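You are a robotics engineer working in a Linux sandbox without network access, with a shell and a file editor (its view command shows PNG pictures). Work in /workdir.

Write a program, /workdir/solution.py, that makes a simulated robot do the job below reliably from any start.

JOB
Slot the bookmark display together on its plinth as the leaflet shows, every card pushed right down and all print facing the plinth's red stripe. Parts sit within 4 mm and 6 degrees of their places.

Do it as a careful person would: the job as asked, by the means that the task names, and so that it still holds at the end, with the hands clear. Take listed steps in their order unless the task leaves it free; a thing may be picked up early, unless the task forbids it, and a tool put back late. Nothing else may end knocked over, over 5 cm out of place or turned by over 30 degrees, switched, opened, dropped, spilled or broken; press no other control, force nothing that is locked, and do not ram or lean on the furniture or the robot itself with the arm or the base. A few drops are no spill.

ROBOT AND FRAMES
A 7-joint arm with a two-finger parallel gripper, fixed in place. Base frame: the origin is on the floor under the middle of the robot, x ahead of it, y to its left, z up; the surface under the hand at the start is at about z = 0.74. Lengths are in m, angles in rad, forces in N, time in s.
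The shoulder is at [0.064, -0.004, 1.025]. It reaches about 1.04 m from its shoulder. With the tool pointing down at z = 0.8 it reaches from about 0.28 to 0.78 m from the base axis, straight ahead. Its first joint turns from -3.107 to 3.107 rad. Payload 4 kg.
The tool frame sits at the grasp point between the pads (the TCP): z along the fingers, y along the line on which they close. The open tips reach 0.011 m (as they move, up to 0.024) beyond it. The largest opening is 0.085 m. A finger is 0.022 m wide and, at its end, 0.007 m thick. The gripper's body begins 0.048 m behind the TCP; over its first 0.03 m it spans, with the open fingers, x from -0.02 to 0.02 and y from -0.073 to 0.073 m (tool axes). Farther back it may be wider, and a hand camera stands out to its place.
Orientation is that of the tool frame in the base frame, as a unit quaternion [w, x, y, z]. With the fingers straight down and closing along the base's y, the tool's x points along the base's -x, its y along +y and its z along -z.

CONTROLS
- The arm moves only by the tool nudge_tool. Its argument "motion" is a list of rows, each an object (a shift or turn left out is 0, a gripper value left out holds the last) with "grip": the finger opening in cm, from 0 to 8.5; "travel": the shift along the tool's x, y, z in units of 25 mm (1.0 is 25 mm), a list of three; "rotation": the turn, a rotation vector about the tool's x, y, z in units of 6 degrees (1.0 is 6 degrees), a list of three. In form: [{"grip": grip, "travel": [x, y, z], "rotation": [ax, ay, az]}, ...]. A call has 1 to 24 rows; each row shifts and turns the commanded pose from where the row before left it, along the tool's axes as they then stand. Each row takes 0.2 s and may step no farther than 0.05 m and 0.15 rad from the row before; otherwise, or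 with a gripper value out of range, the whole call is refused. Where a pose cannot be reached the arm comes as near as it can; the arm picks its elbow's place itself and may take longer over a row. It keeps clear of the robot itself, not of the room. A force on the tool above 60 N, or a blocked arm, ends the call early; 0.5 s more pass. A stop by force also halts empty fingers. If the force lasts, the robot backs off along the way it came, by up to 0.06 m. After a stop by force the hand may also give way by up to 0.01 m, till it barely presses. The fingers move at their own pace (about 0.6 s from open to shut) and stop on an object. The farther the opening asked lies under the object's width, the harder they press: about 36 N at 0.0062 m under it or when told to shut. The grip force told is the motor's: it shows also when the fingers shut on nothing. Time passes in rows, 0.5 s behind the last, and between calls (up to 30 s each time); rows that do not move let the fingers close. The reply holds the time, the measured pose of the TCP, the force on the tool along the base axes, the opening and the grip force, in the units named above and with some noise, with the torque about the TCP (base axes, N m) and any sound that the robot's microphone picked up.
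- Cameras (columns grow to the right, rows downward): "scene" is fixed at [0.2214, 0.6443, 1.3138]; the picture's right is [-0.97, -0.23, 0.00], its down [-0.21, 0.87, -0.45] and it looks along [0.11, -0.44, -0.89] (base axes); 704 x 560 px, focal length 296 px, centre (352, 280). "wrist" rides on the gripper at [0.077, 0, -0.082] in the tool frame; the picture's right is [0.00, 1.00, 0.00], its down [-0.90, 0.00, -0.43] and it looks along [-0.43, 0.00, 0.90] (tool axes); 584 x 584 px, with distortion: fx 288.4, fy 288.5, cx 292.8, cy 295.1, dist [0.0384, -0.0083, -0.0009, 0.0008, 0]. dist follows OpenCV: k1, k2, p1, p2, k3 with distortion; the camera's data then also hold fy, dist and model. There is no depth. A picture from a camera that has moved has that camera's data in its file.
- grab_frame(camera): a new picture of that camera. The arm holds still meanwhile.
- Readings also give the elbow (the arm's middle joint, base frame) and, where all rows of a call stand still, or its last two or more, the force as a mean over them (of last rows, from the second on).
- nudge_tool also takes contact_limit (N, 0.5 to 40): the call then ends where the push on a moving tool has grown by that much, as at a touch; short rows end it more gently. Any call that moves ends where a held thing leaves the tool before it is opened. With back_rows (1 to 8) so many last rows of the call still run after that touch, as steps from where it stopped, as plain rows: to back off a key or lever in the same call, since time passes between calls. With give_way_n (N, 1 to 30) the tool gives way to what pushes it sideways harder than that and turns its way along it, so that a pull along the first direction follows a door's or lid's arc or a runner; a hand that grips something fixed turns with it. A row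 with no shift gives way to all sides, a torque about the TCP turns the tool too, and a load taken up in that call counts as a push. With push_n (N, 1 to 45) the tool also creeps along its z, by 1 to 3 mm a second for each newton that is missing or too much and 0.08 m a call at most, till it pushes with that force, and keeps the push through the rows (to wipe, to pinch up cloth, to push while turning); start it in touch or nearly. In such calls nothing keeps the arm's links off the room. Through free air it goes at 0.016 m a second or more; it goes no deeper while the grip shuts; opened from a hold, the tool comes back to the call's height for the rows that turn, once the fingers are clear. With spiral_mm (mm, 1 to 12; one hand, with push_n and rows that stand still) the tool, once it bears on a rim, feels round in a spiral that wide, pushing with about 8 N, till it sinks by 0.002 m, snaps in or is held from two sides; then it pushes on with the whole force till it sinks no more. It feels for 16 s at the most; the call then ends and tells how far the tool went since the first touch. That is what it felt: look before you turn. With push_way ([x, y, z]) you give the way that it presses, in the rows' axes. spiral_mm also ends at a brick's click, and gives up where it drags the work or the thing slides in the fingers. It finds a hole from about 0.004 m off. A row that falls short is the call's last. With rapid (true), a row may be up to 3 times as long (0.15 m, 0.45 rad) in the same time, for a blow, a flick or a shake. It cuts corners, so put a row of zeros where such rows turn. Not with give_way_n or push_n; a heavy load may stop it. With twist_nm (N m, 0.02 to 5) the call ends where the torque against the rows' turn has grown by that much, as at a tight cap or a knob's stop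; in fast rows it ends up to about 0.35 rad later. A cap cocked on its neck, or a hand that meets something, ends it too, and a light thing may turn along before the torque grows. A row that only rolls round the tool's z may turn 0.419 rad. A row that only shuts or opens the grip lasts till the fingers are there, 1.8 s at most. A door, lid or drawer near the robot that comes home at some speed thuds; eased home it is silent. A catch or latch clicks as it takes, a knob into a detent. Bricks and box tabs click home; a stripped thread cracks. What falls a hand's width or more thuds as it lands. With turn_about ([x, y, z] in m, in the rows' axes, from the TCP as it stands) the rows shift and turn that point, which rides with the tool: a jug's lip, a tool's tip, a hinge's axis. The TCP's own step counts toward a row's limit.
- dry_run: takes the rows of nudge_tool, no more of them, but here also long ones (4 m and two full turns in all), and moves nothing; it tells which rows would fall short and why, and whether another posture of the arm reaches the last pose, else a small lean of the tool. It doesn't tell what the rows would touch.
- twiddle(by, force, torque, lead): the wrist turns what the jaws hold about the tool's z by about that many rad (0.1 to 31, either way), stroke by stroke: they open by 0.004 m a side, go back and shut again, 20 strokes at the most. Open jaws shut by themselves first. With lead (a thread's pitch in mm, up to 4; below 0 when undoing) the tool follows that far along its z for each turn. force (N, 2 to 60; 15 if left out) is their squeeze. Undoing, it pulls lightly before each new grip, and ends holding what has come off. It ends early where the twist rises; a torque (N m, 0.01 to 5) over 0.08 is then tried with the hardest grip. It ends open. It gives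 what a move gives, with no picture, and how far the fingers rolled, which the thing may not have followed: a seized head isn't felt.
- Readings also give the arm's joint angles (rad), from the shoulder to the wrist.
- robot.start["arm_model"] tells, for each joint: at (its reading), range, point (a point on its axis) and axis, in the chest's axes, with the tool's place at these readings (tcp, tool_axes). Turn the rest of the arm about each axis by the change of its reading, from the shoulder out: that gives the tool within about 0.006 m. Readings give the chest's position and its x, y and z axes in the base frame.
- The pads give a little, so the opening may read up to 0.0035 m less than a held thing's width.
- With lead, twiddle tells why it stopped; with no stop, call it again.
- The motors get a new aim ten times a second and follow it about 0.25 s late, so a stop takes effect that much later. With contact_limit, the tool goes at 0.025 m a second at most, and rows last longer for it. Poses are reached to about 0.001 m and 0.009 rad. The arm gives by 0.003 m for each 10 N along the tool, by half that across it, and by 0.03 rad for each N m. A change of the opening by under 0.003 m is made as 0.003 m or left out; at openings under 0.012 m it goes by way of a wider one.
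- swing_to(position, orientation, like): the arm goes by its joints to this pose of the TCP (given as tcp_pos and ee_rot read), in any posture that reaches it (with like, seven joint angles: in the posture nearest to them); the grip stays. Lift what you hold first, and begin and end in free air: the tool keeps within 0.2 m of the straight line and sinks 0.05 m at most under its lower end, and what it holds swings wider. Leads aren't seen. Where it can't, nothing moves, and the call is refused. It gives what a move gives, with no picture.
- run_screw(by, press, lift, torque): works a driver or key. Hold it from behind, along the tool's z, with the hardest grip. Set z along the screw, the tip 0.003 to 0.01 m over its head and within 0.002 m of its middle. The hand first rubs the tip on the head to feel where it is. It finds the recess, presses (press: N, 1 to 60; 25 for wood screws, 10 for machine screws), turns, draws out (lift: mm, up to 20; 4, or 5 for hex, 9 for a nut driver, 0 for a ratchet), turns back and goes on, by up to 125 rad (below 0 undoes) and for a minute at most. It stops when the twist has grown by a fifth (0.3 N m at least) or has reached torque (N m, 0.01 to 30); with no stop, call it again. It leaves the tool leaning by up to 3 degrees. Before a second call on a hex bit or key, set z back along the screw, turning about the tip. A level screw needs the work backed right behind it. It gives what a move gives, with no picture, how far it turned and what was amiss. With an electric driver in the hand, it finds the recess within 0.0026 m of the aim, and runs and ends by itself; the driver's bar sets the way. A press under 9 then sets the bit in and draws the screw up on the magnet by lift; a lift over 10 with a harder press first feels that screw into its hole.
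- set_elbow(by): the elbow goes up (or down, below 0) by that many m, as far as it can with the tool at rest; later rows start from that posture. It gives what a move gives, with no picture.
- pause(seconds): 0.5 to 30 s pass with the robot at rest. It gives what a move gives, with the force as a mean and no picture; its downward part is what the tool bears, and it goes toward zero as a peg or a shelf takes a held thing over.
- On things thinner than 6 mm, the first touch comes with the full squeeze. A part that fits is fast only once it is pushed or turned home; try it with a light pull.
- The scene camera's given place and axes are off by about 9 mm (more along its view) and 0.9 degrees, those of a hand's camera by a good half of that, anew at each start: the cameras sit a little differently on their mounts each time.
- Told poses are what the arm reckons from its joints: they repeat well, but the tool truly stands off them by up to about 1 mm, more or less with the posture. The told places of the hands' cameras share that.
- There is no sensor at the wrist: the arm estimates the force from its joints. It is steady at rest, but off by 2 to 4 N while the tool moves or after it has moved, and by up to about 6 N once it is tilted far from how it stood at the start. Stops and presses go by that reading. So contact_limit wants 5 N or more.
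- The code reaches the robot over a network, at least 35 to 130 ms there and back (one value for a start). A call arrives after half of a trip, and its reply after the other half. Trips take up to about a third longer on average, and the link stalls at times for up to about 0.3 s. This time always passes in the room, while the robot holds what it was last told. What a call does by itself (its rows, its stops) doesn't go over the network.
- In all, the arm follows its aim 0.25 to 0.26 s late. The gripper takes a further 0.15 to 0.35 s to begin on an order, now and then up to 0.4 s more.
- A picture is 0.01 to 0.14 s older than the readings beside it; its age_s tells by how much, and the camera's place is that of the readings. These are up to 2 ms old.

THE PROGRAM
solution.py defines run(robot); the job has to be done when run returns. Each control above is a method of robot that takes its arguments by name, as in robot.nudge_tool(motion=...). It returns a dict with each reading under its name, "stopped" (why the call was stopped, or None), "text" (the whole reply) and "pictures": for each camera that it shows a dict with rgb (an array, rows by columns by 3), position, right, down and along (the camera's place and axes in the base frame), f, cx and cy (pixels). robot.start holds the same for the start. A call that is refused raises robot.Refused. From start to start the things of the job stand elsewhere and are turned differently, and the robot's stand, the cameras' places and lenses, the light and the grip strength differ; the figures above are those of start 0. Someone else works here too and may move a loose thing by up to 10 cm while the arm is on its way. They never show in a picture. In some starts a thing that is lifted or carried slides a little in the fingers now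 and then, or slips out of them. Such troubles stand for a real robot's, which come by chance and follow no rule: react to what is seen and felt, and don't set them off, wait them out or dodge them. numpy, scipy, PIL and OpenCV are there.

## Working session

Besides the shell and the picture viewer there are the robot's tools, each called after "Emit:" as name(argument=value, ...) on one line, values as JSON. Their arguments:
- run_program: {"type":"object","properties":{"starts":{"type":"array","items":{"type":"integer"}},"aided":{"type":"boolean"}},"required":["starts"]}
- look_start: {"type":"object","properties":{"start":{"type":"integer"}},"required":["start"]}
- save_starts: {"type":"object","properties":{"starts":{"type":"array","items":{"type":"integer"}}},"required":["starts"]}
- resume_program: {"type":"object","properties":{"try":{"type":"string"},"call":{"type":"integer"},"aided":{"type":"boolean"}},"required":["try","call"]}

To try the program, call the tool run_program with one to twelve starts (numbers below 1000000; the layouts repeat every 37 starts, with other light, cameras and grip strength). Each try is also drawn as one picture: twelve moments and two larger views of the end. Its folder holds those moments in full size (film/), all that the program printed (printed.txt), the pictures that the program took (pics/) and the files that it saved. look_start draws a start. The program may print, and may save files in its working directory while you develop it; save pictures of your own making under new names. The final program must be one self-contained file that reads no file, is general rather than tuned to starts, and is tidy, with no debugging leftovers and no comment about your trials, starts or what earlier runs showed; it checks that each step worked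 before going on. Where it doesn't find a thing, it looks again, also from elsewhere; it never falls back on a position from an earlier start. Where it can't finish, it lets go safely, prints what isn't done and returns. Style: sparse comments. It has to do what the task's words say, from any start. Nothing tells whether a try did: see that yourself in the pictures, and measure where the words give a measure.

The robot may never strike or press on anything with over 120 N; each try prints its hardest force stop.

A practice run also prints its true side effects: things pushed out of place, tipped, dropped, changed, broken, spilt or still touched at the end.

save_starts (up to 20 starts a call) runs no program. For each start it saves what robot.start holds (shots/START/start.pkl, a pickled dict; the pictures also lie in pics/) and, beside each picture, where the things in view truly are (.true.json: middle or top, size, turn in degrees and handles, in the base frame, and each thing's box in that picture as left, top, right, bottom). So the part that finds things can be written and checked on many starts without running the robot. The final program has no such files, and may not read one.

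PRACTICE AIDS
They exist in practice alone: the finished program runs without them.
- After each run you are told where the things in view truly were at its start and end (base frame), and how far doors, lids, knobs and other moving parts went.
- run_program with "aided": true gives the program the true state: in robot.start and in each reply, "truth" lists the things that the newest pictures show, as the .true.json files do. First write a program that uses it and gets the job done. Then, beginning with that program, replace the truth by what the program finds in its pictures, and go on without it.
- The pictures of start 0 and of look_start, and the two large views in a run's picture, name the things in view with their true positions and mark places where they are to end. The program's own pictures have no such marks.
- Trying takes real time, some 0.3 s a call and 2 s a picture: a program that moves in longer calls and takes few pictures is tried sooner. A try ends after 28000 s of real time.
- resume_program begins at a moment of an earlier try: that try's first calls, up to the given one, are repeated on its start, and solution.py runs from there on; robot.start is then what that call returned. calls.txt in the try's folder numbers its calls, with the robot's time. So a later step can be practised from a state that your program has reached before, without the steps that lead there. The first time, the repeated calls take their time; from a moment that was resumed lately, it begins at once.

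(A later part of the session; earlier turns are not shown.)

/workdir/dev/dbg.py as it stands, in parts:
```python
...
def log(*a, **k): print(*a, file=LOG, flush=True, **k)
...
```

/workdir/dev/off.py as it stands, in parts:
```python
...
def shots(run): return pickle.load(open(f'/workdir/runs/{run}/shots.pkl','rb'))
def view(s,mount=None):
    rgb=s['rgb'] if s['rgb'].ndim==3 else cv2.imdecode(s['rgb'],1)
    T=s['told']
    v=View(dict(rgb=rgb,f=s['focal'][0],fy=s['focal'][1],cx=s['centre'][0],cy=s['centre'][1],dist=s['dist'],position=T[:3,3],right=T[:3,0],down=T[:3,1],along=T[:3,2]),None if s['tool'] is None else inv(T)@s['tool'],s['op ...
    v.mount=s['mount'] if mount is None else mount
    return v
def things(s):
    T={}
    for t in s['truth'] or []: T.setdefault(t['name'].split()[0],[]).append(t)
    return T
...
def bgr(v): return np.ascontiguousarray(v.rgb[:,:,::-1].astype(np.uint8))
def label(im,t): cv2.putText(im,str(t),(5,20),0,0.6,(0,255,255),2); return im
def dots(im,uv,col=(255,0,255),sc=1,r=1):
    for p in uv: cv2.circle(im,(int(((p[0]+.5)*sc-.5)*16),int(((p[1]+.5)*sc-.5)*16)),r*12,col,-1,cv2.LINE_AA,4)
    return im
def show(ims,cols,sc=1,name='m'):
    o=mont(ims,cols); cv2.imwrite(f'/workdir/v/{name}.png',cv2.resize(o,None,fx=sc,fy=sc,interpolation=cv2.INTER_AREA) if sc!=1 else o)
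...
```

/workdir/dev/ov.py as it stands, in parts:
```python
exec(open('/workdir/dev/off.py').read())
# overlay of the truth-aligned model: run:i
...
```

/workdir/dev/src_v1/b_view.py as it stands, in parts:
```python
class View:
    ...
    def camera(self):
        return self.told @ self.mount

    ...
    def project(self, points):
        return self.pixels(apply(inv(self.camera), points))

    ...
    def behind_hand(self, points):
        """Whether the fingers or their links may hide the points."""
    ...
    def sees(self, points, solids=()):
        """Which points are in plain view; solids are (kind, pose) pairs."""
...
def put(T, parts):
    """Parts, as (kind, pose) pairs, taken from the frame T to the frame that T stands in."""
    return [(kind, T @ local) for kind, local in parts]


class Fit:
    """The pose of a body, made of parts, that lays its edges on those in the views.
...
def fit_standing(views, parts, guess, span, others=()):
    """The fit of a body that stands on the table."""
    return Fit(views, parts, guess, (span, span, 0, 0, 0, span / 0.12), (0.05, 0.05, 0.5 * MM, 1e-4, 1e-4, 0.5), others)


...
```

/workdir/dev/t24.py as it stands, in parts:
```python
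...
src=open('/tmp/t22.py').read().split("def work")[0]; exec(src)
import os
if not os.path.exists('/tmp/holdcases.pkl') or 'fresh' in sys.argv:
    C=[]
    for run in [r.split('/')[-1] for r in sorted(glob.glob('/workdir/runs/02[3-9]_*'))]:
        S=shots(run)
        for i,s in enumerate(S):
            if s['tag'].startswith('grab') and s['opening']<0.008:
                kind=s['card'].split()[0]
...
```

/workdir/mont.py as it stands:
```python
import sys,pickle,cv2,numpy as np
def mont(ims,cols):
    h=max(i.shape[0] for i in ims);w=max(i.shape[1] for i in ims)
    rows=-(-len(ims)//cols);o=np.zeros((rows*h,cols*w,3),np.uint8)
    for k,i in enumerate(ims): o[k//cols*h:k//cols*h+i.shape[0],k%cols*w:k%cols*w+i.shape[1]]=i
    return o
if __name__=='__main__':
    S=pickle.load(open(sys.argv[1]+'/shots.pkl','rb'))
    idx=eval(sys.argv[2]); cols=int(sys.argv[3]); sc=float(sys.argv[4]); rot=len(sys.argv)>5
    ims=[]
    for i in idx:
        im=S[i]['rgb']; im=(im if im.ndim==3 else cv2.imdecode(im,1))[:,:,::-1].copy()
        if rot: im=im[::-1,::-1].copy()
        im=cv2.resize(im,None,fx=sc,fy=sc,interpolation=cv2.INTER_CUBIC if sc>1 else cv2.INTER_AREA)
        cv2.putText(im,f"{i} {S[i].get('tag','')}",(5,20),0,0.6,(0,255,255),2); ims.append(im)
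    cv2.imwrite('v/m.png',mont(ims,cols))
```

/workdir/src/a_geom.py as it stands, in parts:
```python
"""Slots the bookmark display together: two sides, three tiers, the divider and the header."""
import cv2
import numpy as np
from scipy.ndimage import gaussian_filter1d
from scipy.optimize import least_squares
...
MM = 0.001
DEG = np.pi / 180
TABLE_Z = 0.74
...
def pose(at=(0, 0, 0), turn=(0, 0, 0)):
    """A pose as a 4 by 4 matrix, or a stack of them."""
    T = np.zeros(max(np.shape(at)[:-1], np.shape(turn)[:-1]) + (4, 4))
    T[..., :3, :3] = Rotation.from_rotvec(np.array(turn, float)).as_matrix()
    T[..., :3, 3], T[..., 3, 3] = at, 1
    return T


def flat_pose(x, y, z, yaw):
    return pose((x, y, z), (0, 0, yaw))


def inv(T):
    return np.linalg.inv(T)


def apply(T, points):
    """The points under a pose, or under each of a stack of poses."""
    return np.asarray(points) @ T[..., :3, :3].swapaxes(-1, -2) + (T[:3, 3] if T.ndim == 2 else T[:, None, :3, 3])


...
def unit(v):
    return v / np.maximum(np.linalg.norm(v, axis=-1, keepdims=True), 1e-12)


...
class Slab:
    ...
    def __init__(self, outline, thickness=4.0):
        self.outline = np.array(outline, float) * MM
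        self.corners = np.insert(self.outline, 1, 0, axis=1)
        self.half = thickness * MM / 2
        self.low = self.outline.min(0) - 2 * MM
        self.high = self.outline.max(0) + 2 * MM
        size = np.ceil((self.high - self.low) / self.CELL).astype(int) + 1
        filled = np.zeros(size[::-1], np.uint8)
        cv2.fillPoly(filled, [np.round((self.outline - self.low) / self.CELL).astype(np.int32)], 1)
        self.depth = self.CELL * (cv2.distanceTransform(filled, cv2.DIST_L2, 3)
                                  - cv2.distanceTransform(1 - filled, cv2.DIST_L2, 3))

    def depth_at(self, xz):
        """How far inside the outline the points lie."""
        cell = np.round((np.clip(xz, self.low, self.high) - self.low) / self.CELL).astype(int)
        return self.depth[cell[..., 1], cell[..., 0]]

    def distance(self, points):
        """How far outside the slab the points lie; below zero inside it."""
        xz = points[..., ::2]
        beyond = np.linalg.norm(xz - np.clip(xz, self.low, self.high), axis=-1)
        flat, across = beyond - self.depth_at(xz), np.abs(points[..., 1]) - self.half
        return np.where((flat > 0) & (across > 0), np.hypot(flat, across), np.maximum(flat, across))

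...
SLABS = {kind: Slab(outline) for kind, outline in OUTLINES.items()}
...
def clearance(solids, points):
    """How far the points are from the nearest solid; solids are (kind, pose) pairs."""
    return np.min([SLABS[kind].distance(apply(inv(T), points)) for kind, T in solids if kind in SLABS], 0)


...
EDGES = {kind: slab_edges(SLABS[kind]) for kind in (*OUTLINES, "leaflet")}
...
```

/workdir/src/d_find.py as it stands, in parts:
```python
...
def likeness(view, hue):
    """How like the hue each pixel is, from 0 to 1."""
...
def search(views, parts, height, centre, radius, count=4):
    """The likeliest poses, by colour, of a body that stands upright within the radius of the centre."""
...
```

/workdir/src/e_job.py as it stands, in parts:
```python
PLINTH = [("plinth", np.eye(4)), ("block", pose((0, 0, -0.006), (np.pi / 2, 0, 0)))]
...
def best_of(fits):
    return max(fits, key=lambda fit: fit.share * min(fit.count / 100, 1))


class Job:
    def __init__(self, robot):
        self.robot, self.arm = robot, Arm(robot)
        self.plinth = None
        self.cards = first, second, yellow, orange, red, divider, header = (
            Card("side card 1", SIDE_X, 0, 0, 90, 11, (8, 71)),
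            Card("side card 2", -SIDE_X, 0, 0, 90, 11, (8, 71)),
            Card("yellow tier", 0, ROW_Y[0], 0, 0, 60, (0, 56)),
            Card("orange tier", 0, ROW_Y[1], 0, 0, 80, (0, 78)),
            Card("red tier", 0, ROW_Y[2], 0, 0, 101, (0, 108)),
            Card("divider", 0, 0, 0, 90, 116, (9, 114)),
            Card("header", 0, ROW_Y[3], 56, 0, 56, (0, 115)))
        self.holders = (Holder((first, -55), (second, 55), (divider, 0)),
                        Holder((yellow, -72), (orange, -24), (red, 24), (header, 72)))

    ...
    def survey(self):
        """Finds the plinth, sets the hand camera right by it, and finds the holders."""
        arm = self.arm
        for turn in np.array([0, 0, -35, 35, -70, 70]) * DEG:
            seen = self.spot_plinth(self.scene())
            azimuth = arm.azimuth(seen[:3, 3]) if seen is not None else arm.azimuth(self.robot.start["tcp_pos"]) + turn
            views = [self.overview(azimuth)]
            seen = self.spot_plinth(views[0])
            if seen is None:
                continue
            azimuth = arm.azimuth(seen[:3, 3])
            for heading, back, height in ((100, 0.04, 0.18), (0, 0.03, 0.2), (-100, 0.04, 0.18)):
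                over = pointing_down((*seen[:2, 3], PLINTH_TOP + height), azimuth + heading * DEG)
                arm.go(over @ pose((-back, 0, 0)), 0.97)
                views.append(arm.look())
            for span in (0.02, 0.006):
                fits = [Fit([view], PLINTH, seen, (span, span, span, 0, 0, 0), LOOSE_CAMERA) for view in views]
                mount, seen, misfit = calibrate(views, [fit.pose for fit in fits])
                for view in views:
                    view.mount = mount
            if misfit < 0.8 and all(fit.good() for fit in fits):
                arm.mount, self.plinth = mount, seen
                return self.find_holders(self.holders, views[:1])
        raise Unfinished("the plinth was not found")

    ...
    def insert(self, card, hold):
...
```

```bash
cd /workdir && cat > src/d_hunt.py <<'E'


class Clues:
    """What one view shows of a card that may lie anyhow: straight edges, and the colours of its two faces."""

    def __init__(self, view, kind, solids):
        lens = np.array([(view.focal[0], 0, view.centre[0]), (0, view.focal[1], view.centre[1]), (0, 0, 1)])
        self.eye, self.lens = view.camera[:3, 3], lens @ inv(view.camera)[:3]
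        self.size = np.array(view.rgb.shape[1::-1])

        def straightened(image):
            return cv2.undistort(image, lens, np.array(view.dist, float))

        rays = self.rays(np.stack(np.meshgrid(*map(np.arange, self.size)), -1))
        self.depth = np.where(view.behind_hand(self.eye + rays), 0, 2.0)
        self.depth[[0, -1]] = self.depth[:, [0, -1]] = 0
        alike = np.zeros(self.depth.shape, bool)
        for other, T in solids:
            if other in SLABS and other != "groove":
                eye, ways = apply(inv(T), self.eye), rays @ T[:3, :3]
                far = -eye[1] / (ways[..., 1] + 1e-9)
                hit = (far > 0) & (far < self.depth) & (SLABS[other].depth_at(eye[::2] + far[..., None] * ways[..., ::2]) > 0)
                self.depth[hit], alike[hit] = far[hit], other == kind or (kind == "divider" and other in ("block", "leaflet"))

        logs = np.log(cv2.GaussianBlur(straightened(view.rgb), (0, 0), 0.8) + 15)
        slope = (cv2.Sobel(logs, cv2.CV_32F, 1, 0) + 1j * cv2.Sobel(logs, cv2.CV_32F, 0, 1)) / 8
        doubled = (slope ** 2).mean(2)
        doubled /= np.abs(doubled) + 0.012 ** 2
        self.edges = {blur: gaussian_filter(doubled, blur) * np.hypot(1, blur / 1.5) for blur in (1, 2, 4)}
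        self.segments = np.vstack([np.zeros((0, 4))] + [
            found[:, 0] for channel in cv2.split(np.uint8(np.clip((logs - 3) * 100, 0, 255)))[::2]
            for found in [cv2.createLineSegmentDetector(quant=0.8).detect(channel)[0]] if found is not None])

        def colour(hue):
            return straightened(cv2.morphologyEx(likeness(view, hue), cv2.MORPH_CLOSE, np.ones((9, 9))))

        front = np.minimum(2 * colour(kind) - 1, np.where(alike, 0, 0.6))
        back = np.minimum(2 * colour("kraft") - 1, 0) - 2 * gaussian_filter(np.abs(doubled), 3)
        self.faces = np.stack([front, front if kind in ("side", "divider") else back])

    def rays(self, uv):
        return np.insert(uv, 2, 1, axis=-1) @ np.linalg.inv(self.lens[:, :3]).T

    def pixels(self, at):
        """Rows, columns and whether in view, for points in the picture's homogeneous coordinates."""
        column, row = (np.clip(at[..., i] / np.maximum(at[..., 2], 0.01) + 0.5, 0, self.size[i] - 1).astype(int) for i in (0, 1))
        return row, column, at[..., 2] < self.depth[row, column] + 4 * MM

    def on_edges(self, at, ways, blur):
        """How well short strokes, in homogeneous coordinates, lie along the picture's edges."""
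        row, column, seen = self.pixels(at)
        du, dv = (ways[..., i] * at[..., 2] - at[..., i] * ways[..., 2] for i in (0, 1))
        edge = self.edges[blur][row, column]
        return seen * np.minimum((edge.real * (dv * dv - du * du) - edge.imag * 2 * du * dv) / (du * du + dv * dv + 1e-12), 0.8)

    def merits(self, poses, rim, ways, face, blur):
        seen_as = np.float32(self.lens @ poses)
        row, column, seen = self.pixels(apply(seen_as, face))
        facing = (unit(self.eye - poses[:, :3, 3]) * poses[:, :3, 1]).sum(1)
        colour = (seen * self.faces[(facing > 0).astype(int)[:, None], row, column]).mean(1)
        return self.on_edges(apply(seen_as, rim), ways @ seen_as[:, :, :3].swapaxes(1, 2), blur).mean(1) + 0.7 * np.abs(facing) * colour


def loose_edges(clues, solids, centre, count=30):
    """The ends of straight edges in space, near the centre, that the views agree on and no known solid explains."""
    fans = []
    for clue in clues:
        ends = clue.segments.reshape(-1, 2, 2)
        fans.append(clue.rays(ends[np.linalg.norm(ends[:, 1] - ends[:, 0], axis=1) > 16]))
    found = []
    for (one, rays), (other, crossing) in permutations(zip(clues, fans), 2):
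        normals = unit(np.cross(crossing[:, 0], crossing[:, 1]))
        far = normals @ (other.eye - one.eye) / (rays @ normals.T + 1e-9)
        ends = (one.eye + far[..., None] * rays[:, :, None]).swapaxes(1, 2)
        toward = unit(ends.mean(2) - other.eye)
        overlap = (toward * unit(crossing.sum(1))).sum(2) > (unit(crossing[:, 0]) * unit(crossing.sum(1))).sum(1)
        near = (np.abs(ends - (*centre[:2], TABLE_Z + 0.115)) < (0.3, 0.3, 0.12)).all((2, 3))
        found.append(ends[overlap & near & (np.abs(unit(np.cross(rays[:, 0], rays[:, 1])) @ normals.T) < 0.99)])
    ends = np.concatenate(found)
    lengths = np.linalg.norm(ends[:, 1] - ends[:, 0], axis=1)
    points = ends[:, :1] + np.linspace(0.05, 0.95, 8)[:, None] * (ends[:, 1:] - ends[:, :1])
    merit = sum(clue.on_edges(points @ clue.lens[:, :3].T + clue.lens[:, 3], (ends[:, 1:] - ends[:, :1]) @ clue.lens[:, :3].T, 1).mean(1)
                for clue in clues) * np.minimum(lengths, 0.06) ** 0.3
    merit[(lengths > 0.165) | (lengths < 0.02) | (np.median(clearance(solids, points), 1) < 2 * MM)] = 0
    chosen = []
    while len(chosen) < count and merit.max(initial=0) > 0:
        a, b = ends[merit.argmax()]
        chosen.append((a, b))
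        along = np.clip((points - a) @ unit(b - a), -0.01, np.linalg.norm(b - a) + 0.01)
        merit[np.linalg.norm(points - a - along[..., None] * unit(b - a), axis=2).mean(1) < 5 * MM] = 0
    return chosen


def frame_on(a, b):
    """A frame at a with its x toward b, and its y along the y axis where that can be."""
    x = unit(b - a)
    y = unit((1e-9, 1, 1e-9) - x[1] * x)
    T = pose(a)
    T[:3, :3] = np.column_stack([x, y, np.cross(x, y)])
    return T


def hunt(views, kind, solids, centre, guesses=(), count=6):
    """The likeliest poses of a card near the centre, each with its merit: it is swung about each loose edge."""
    clues, slab = [Clues(view, kind, solids) for view in views], SLABS[kind]
    rim, ways = map(np.float32, slab.rim(7 * MM))
    face = np.float32([(x, 0, z) for x in np.arange(-68, 70, 19.5) * MM for z in np.arange(9, 140, 21) * MM])
    face = face[slab.distance(face + (0, 0.005, 0)) < 3.01 * MM]
    face = face[slab.depth_at(face[:, ::2]) > 3 * MM]
    hull = np.insert(cv2.convexHull(np.float32(slab.outline))[:, 0], 1, 0, axis=1)
    middle = face.mean(0)

    def merits(poses, blur, every=1):
        total = np.concatenate([sum(clue.merits(part, rim[::every], ways[::every], face[::every], blur) for clue in clues)
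                                for part in np.array_split(poses, len(poses) // 500 + 1)]) / len(clues)
        return total - 30 * np.maximum(TABLE_Z - apply(poses, hull)[..., 2].min(1), 0)

    def sunk(poses):
        return 0.2 * np.clip(-clearance(solids, apply(poses, face)) / MM, 0, 3).mean(1)

    swings = pose(turn=np.outer(np.arange(0, 360, 6) * DEG, (1, 0, 0)))
    poses = [np.array(guesses).reshape(-1, 4, 4)]
    for a, b in loose_edges(clues, solids, centre):
        for start, end in [*zip(hull, np.roll(hull, 1, 0)), *zip(np.roll(hull, 1, 0), hull), *slab.long_edges]:
            for slide in np.arange(-4 * MM, np.linalg.norm(end - start) - np.linalg.norm(b - a) + 8 * MM, 8 * MM):
                poses.append(frame_on(a, b) @ swings @ pose((-slide, 0, 0)) @ inv(frame_on(start, end)))
    poses = np.concatenate(poses)
    poses = poses[apply(poses, hull)[..., 2].min(1) > TABLE_Z - 0.008]
    print('   poses', len(poses))
    poses = poses[np.argsort(-merits(poses, 4, 3))[:2000]]
    random = np.random.default_rng(0)
    for keep, blur, size in ((300, 4, 3), (150, 2, 2), (80, 2, 1.5), (60, 2, 1), (40, 1, 1), (40, 1, 0.6), (40, 1, 0.4)):
        poses = poses[np.argsort(sunk(poses) - merits(poses, blur))]
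        kept = []
        for T, corners in zip(poses, apply(poses, hull)):
            if len(kept) < keep and all(np.abs(corners - other).max() > 6 * MM for _, other in kept[-60:]):
                kept.append((T, corners))
        steps = random.normal(0, size, (40, 6)) * np.repeat((MM, DEG), 3) * (np.arange(40) > 0)[:, None]
        trials = np.array([T for T, _ in kept])[:, None] @ pose(middle + steps[:, :3], steps[:, 3:]) @ pose(-middle)
        poses = trials[np.arange(len(trials)), merits(trials.reshape(-1, 4, 4), blur).reshape(len(trials), -1).argmax(1)]
    total = merits(poses, 1) - sunk(poses)
    return [(total[i], poses[i]) for i in np.argsort(-total)[:count]]
E
python3 - <<'E'
p='/workdir/src/a_geom.py'; s=open(p).read()
s=s.replace("import gaussian_filter1d","import gaussian_filter, gaussian_filter1d").replace("import cv2\n","from itertools import permutations\n\nimport cv2\n")
s=s.replace("        self.half = thickness","        self.long_edges = []\n        self.half = thickness")
open(p,'w').write(s)
E
cat > dev/t30.py <<'E'
exec(open('/workdir/dev/off.py').read())
LEAFLET=[("leaflet", pose((0,0,0.003),(-28*DEG,0,0)))]
CASES=['023_start0','024_start4','024_start6','024_start8','026_start25']+['031_start%d'%i for i in (1,3,7,9,12,15,16,18,20)]
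SEATS={'side card 1':(62,0,0,90),'side card 2':(-62,0,0,90)}
def case(r):
    S=shots(r); S=[x for x in S if x['tool'] is not None]; s=S[-1]
    last=[x for x in S if 'find_holders' in x['tag']][-4:]+[x for x in S if x['tag']=='']
    vs=[view(x) for x in last]
    names=["side card 1","side card 2","yellow tier","orange tier","red tier","divider","header"]
    k=names.index(s['card']); kind=s['card'].split()[0]
    solids=put(s['plinth'],PLINTH)+[(c[0],c[1]) for i,c in enumerate(s['cards']) if i!=k]
    for h in (0,1): solids+=put(s['holders'][h],[("groove", flat_pose(0, a * MM, 0, np.pi / 2)) for a in ((-72,-24,24,72) if h else (-55,0,55))])
    f=best_of(fit_standing(vs[:4],LEAFLET,g,0.015,solids) for g in search(vs[:4],LEAFLET,TABLE_Z,s['plinth'][:3,3],0.4,2))
    solids+=put(f.pose,LEAFLET)
    drop=[x for x in S if x['card']==s['card'] and ('watch' in x['tag'] or 'grab' in x['tag'])][-1]['tool'][:3,3]
    centre=(drop+s['plinth'][:3,3])/2
    ts=[t for x in last for t in things(x).get(kind,[])]
    return vs,kind,solids,centre,ts
def middle(kind,T): return apply(T,np.insert((SLABS[kind].outline.min(0)+SLABS[kind].outline.max(0))/2,1,0))
if __name__=='__main__':
  ims=[]
  for r in sys.argv[1:] or CASES:
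    vs,kind,solids,centre,ts=case(r)
    t0=time.time()
    res=hunt(vs,kind,solids,centre)
    out=[]
    for m,T in res[:4]:
        f=Fit(vs,[(kind,np.eye(4))],T,(0.003,)*3+(0.03,)*3,(0.01,)*3+(0.1,)*3,solids)
        out.append(f'{m:.2f} {f.share:.2f}/{f.count} d{min(np.linalg.norm(middle(kind,f.pose)-t["centre"]) for t in ts)*1000:.1f}')
        if len(out)==1: best=f.pose
    print(r,kind,len(vs),out,round(time.time()-t0,1),flush=True)
    v=vs[-2]; im=bgr(v); dots(im,v.project(apply(best,SLABS[kind].rim(0.003)[0])),(255,0,255)); ims.append(label(im,r))
  show(ims,5,0.66)
E
python3 dev/t30.py
```

```text
   poses 71656
023_start0 yellow 4 ['0.41 0.29/1098 d369.4', '0.41 0.31/1084 d364.5', '0.40 0.28/1096 d370.0', '0.40 0.29/1021 d362.1'] 3.6
   poses 30016
024_start4 side 4 ['0.89 0.85/1288 d1.4', '0.85 0.85/1285 d1.4', '0.85 0.85/1286 d1.4', '0.83 0.86/1287 d1.5'] 3.2
   poses 30107
024_start6 side 4 ['0.55 0.38/1416 d238.4', '0.55 0.50/1335 d244.9', '0.54 0.44/1467 d235.8', '0.54 0.46/1362 d237.7'] 3.1
   poses 25435
024_start8 side 4 ['0.46 0.34/1362 d217.6', '0.45 0.31/1308 d214.0', '0.45 0.34/1379 d217.4', '0.45 0.33/1387 d221.6'] 3.3
   poses 70104
026_start25 red 7 ['0.39 0.86/2542 d0.6', '0.32 0.86/2556 d0.6', '0.30 0.86/2536 d0.6', '0.24 0.86/2556 d0.6'] 7.8
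   poses 25252
031_start1 side 7 ['0.96 0.90/2538 d1.5', '0.95 0.91/2534 d1.5', '0.92 0.90/2543 d1.5', '0.89 0.90/2562 d1.4'] 7.7
   poses 45468
031_start3 orange 7 ['0.51 0.86/1668 d1.1', '0.50 0.86/1674 d1.1', '0.48 0.76/1864 d7.8', '0.45 0.76/1868 d7.9'] 6.8
   poses 66348
031_start7 orange 7 ['0.50 0.89/2248 d1.3', '0.45 0.89/2247 d1.3', '0.43 0.89/2248 d1.3', '0.41 0.62/2232 d1.2'] 8.2
   poses 58332
031_start9 yellow 7 ['0.51 0.45/1677 d274.7', '0.51 0.48/1627 d275.8', '0.51 0.49/1689 d273.3', '0.50 0.47/1612 d264.0'] 6.9
   poses 22688
031_start12 divider 7 ['0.43 0.27/1660 d28.7', '0.42 0.24/1605 d27.9', '0.42 0.29/1647 d27.4', '0.39 0.26/1064 d23.7'] 7.1
   poses 79572
031_start15 red 7 ['0.34 0.42/1328 d238.1', '0.34 0.48/1424 d251.1', '0.34 0.45/1521 d242.7', '0.33 0.51/1504 d247.7'] 8.5
   poses 73102
031_start16 header 7 ['0.58 0.89/1448 d0.7', '0.58 0.89/1448 d0.6', '0.55 0.89/1448 d0.6', '0.53 0.89/1448 d0.7'] 8.9
   poses 21643
031_start18 side 7 ['0.97 0.93/2065 d0.9', '0.94 0.93/2065 d0.9', '0.93 0.93/2063 d1.1', '0.90 0.93/2061 d1.0'] 7.5
   poses 59616
031_start20 orange 7 ['0.50 0.52/1912 d240.9', '0.50 0.49/1941 d219.3', '0.50 0.53/1963 d234.7', '0.50 0.43/1937 d199.4'] 7.1
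```

View /workdir/v/m.png

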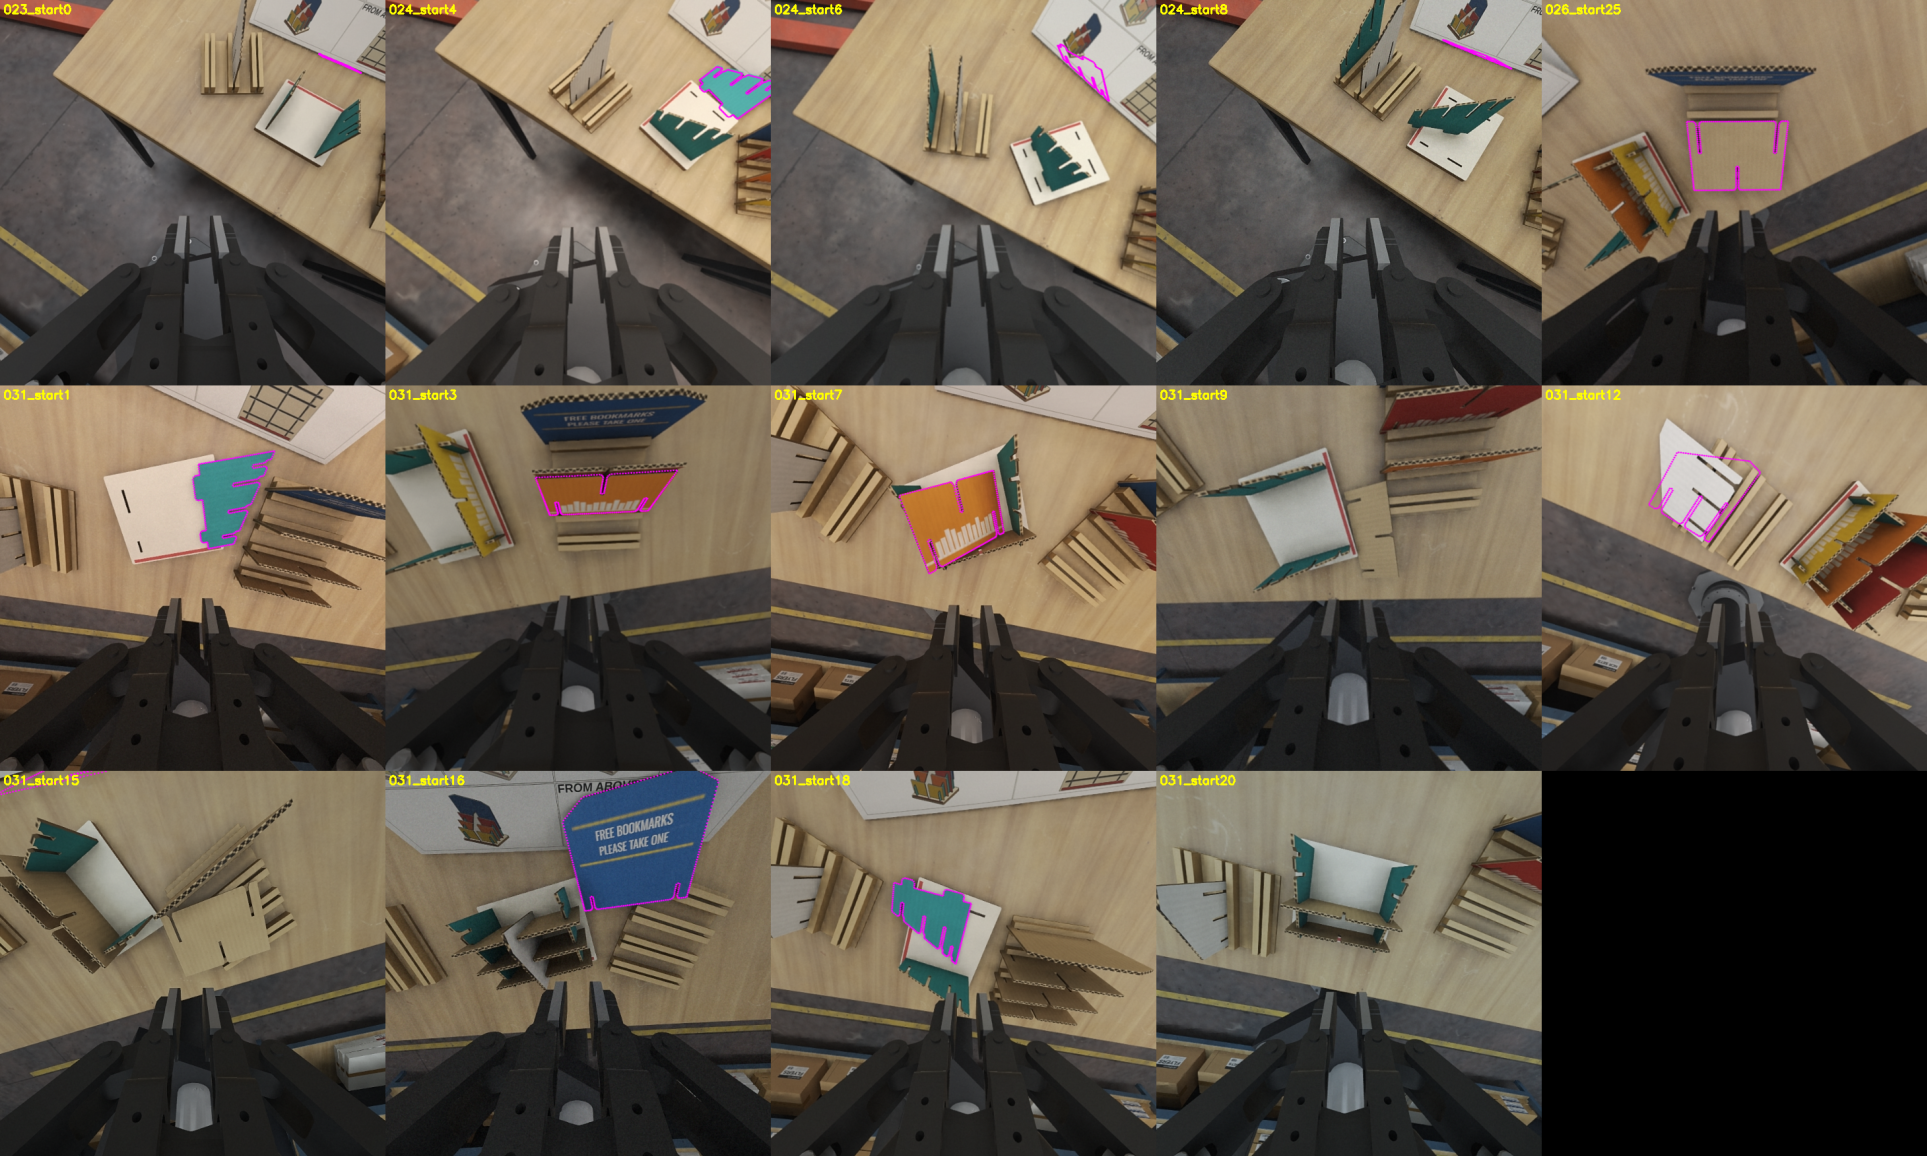

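```bash
cd /workdir && python3 - <<'E'
p='/workdir/src/a_geom.py'; s=open(p).read()
s=s.replace("        self.long_edges = []\n","")
open(p,'w').write(s)
p='/workdir/src/d_hunt.py'; s=open(p).read()
s=s.replace('''        self.edges = {blur: gaussian_filter(doubled, blur)''','''        known = np.concatenate([apply(T, EDGES[other].points) for other, T in solids if other in EDGES])
        unexplained = np.ones(self.depth.shape, np.float32)
        for at in known[view.sees(known, solids)] @ self.lens[:, :3].T + self.lens[:, 3]:
            cv2.circle(unexplained, np.round(at[:2] / at[2]).astype(int).tolist(), 2, 0.3, -1)
        self.edges = {blur: gaussian_filter(doubled * unexplained, blur)''')
s=s.replace('''        return self.on_edges(apply(seen_as, rim), ways @ seen_as[:, :, :3].swapaxes(1, 2), blur).mean(1) + 0.7 * np.abs(facing) * colour
''','''        edges = self.on_edges(apply(seen_as, rim), ways @ seen_as[:, :, :3].swapaxes(1, 2), blur).mean(1)
        return np.minimum(0.15 + 1.5 * np.abs(facing), 1) * (edges + 0.6 * colour)
''')
s=s.replace('''        for start, end in [*zip(hull, np.roll(hull, 1, 0)), *zip(np.roll(hull, 1, 0), hull), *slab.long_edges]:
''','''        for start, end in sides:
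''')
s=s.replace('''    middle = face.mean(0)
''','''    sides = {(tuple(a), tuple(b)) for loop in (hull, np.float32(slab.corners)) for step in (-1, 1) for a, b in zip(loop, np.roll(loop, step, 0))}
    sides = np.array(sorted(sides))
    middle = face.mean(0)
''')
s=s.replace("    print('   poses', len(poses))\n","    DBG('seeds', poses, merits)\n")
s=s.replace("    total = merits(poses, 1) - sunk(poses)\n","    total = merits(poses, 1) - sunk(poses)\n    DBG('end', poses, merits)\n")
s=s.replace("    random = np.random.default_rng(0)\n","    DBG('top', poses, merits)\n    random = np.random.default_rng(0)\n")
open(p,'w').write(s)
p='/workdir/dev/t30.py'; s=open(p).read()
s=s.replace("if __name__","""import os
TRUE=pickle.load(open('/workdir/dev/true30.pkl','rb')) if os.path.exists('/workdir/dev/true30.pkl') else {}
def DBG(tag,poses,merits):
    if r in TRUE:
        c=SLABS[kind].corners; d=np.linalg.norm(apply(poses,c)-apply(TRUE[r],c),axis=2).max(1)
        print(f'    {tag} n={len(poses)} near {d.min()*1000:.0f}mm rank {np.flatnonzero(d<0.015)[:1]}', f'true merit {merits(TRUE[r][None],4)[0]:.2f} {merits(TRUE[r][None],1)[0]:.2f}' if tag=='end' else '', end='')
if __name__""")
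s=s.replace("        if len(out)==1: best=f.pose\n","        if len(out)==1: best=f.pose\n        if f.share>0.7 and min(np.linalg.norm(middle(kind,f.pose)-t['centre']) for t in ts)<0.003 and r not in TRUE: TRUE[r]=f.pose\n")
s=s.replace("print(r,kind,len(vs)","print('\\n'+r,kind,len(vs)")
s+="  pickle.dump(TRUE,open('/workdir/dev/true30.pkl','wb'))\n"
open(p,'w').write(s)
E
python3 dev/t30.py
```

```text
023_start0 yellow 4 ['0.17 0.47/422 d439.3', '0.16 0.47/363 d441.6', '0.16 0.49/358 d445.6', '0.16 0.58/632 d438.6'] 3.9

024_start4 side 4 ['0.85 0.85/1287 d1.4', '0.85 0.85/1286 d1.4', '0.83 0.85/1287 d1.5', '0.82 0.85/1287 d1.4'] 3.4

024_start6 side 4 ['0.10 0.90/128 d315.9', '0.10 0.00/0 d302.5', '0.10 0.85/120 d315.3', '0.10 0.00/0 d309.0'] 3.1

024_start8 side 4 ['0.14 0.44/500 d284.4', '0.14 0.51/558 d281.2', '0.14 0.62/409 d291.3', '0.14 0.64/382 d270.4'] 3.2

026_start25 red 7 ['0.30 0.86/2541 d0.6', '0.29 0.86/2543 d0.6', '0.28 0.86/2556 d0.6', '0.27 0.86/2536 d0.6'] 9.0

031_start1 side 7 ['0.92 0.90/2538 d1.5', '0.90 0.90/2550 d1.4', '0.88 0.90/2533 d1.5', '0.86 0.90/2564 d1.3'] 7.5

031_start3 orange 7 ['0.40 0.71/2028 d9.7', '0.40 0.53/1561 d0.9', '0.40 0.86/1668 d1.1', '0.39 0.85/1663 d1.1'] 8.0

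031_start7 orange 7 ['0.40 0.89/2247 d1.3', '0.35 0.77/2274 d1.5', '0.33 0.61/2306 d4.6', '0.32 0.62/2232 d1.2'] 9.6

031_start9 yellow 7 ['0.15 0.45/959 d308.7', '0.15 0.51/496 d310.2', '0.15 0.44/970 d304.6', '0.15 0.37/825 d309.9'] 7.7

031_start12 divider 7 ['0.77 0.88/2267 d0.5', '0.74 0.88/2267 d0.5', '0.68 0.88/2267 d0.4', '0.66 0.88/2264 d0.5'] 8.1

031_start15 red 7 ['0.27 0.88/2541 d1.0', '0.24 0.88/2541 d1.0', '0.19 0.88/2541 d1.0', '0.13 0.88/2541 d1.0'] 9.9

031_start16 header 7 ['0.55 0.89/1448 d0.7', '0.53 0.89/1441 d0.3', '0.52 0.89/1445 d0.3', '0.51 0.89/1448 d0.7'] 10.0

031_start18 side 7 ['0.93 0.93/2065 d0.9', '0.91 0.93/2064 d0.9', '0.91 0.93/2065 d0.9', '0.91 0.93/2046 d1.1'] 8.3

031_start20 orange 7 ['0.14 0.50/925 d285.6', '0.13 0.55/492 d287.9', '0.13 0.50/941 d284.2', '0.13 0.51/924 d285.0'] 7.9
```

```bash
cd /workdir && cat > /tmp/a.py <<'E'
__name__='x'
exec(open('/workdir/dev/t30.py').read())
ims=[]
le=loose_edges
for r in ['023_start0','024_start6','024_start8','031_start9','031_start20']:
    vs,kind,solids,centre,ts=case(r)
    t=min(ts,key=lambda t:np.linalg.norm(np.array(t['centre'][:2])-(shots(r)[-2]['plinth'][:2,3])))
    G=pose(t['centre'],Rotation.random(30000,random_state=0).as_rotvec())@pose(-middle(kind,np.eye(4)))
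    loose_edges=lambda *a:[]
    res=hunt(vs,kind,solids,centre,G)
    f=best_of(Fit(vs,[(kind,np.eye(4))],T,(0.003,)*3+(0.03,)*3,(0.01,)*3+(0.1,)*3,solids) for m,T in res)
    print(r,res[0][0],f.share,f.count,np.linalg.norm(middle(kind,f.pose)-t['centre']))
    if f.share>0.7: TRUE[r]=f.pose
    L=le([Clues(v,kind,solids) for v in vs],solids,centre)
    for v in (vs[0],vs[1],vs[-1]):
        im=bgr(v); dots(im,v.project(apply(f.pose,SLABS[kind].rim(0.004)[0])),(255,0,255))
        for i,(a,b) in enumerate(L):
            p=v.project(np.array([a,b])).astype(int); cv2.line(im,tuple(p[0]),tuple(p[1]),(255,255,0),1)
        ims.append(label(im,r))
pickle.dump(TRUE,open('/workdir/dev/true30.pkl','wb'))
show(ims,5,0.66)
E
python3 /tmp/a.py
```

```text
023_start0 0.18402597508818824 0.7939632545931758 762 0.0019364940233027733
024_start6 0.20625982593113956 0.7339642481598317 951 0.0025937624943250743
024_start8 0.48588717877422555 0.8808971384377416 1293 0.0016803055785117402
031_start9 0.1709224460431642 0.7821989528795812 1910 0.0013321246765499852
031_start20 0.06268501939389291 0.8072519083969466 1572 0.0016922141981880639
```

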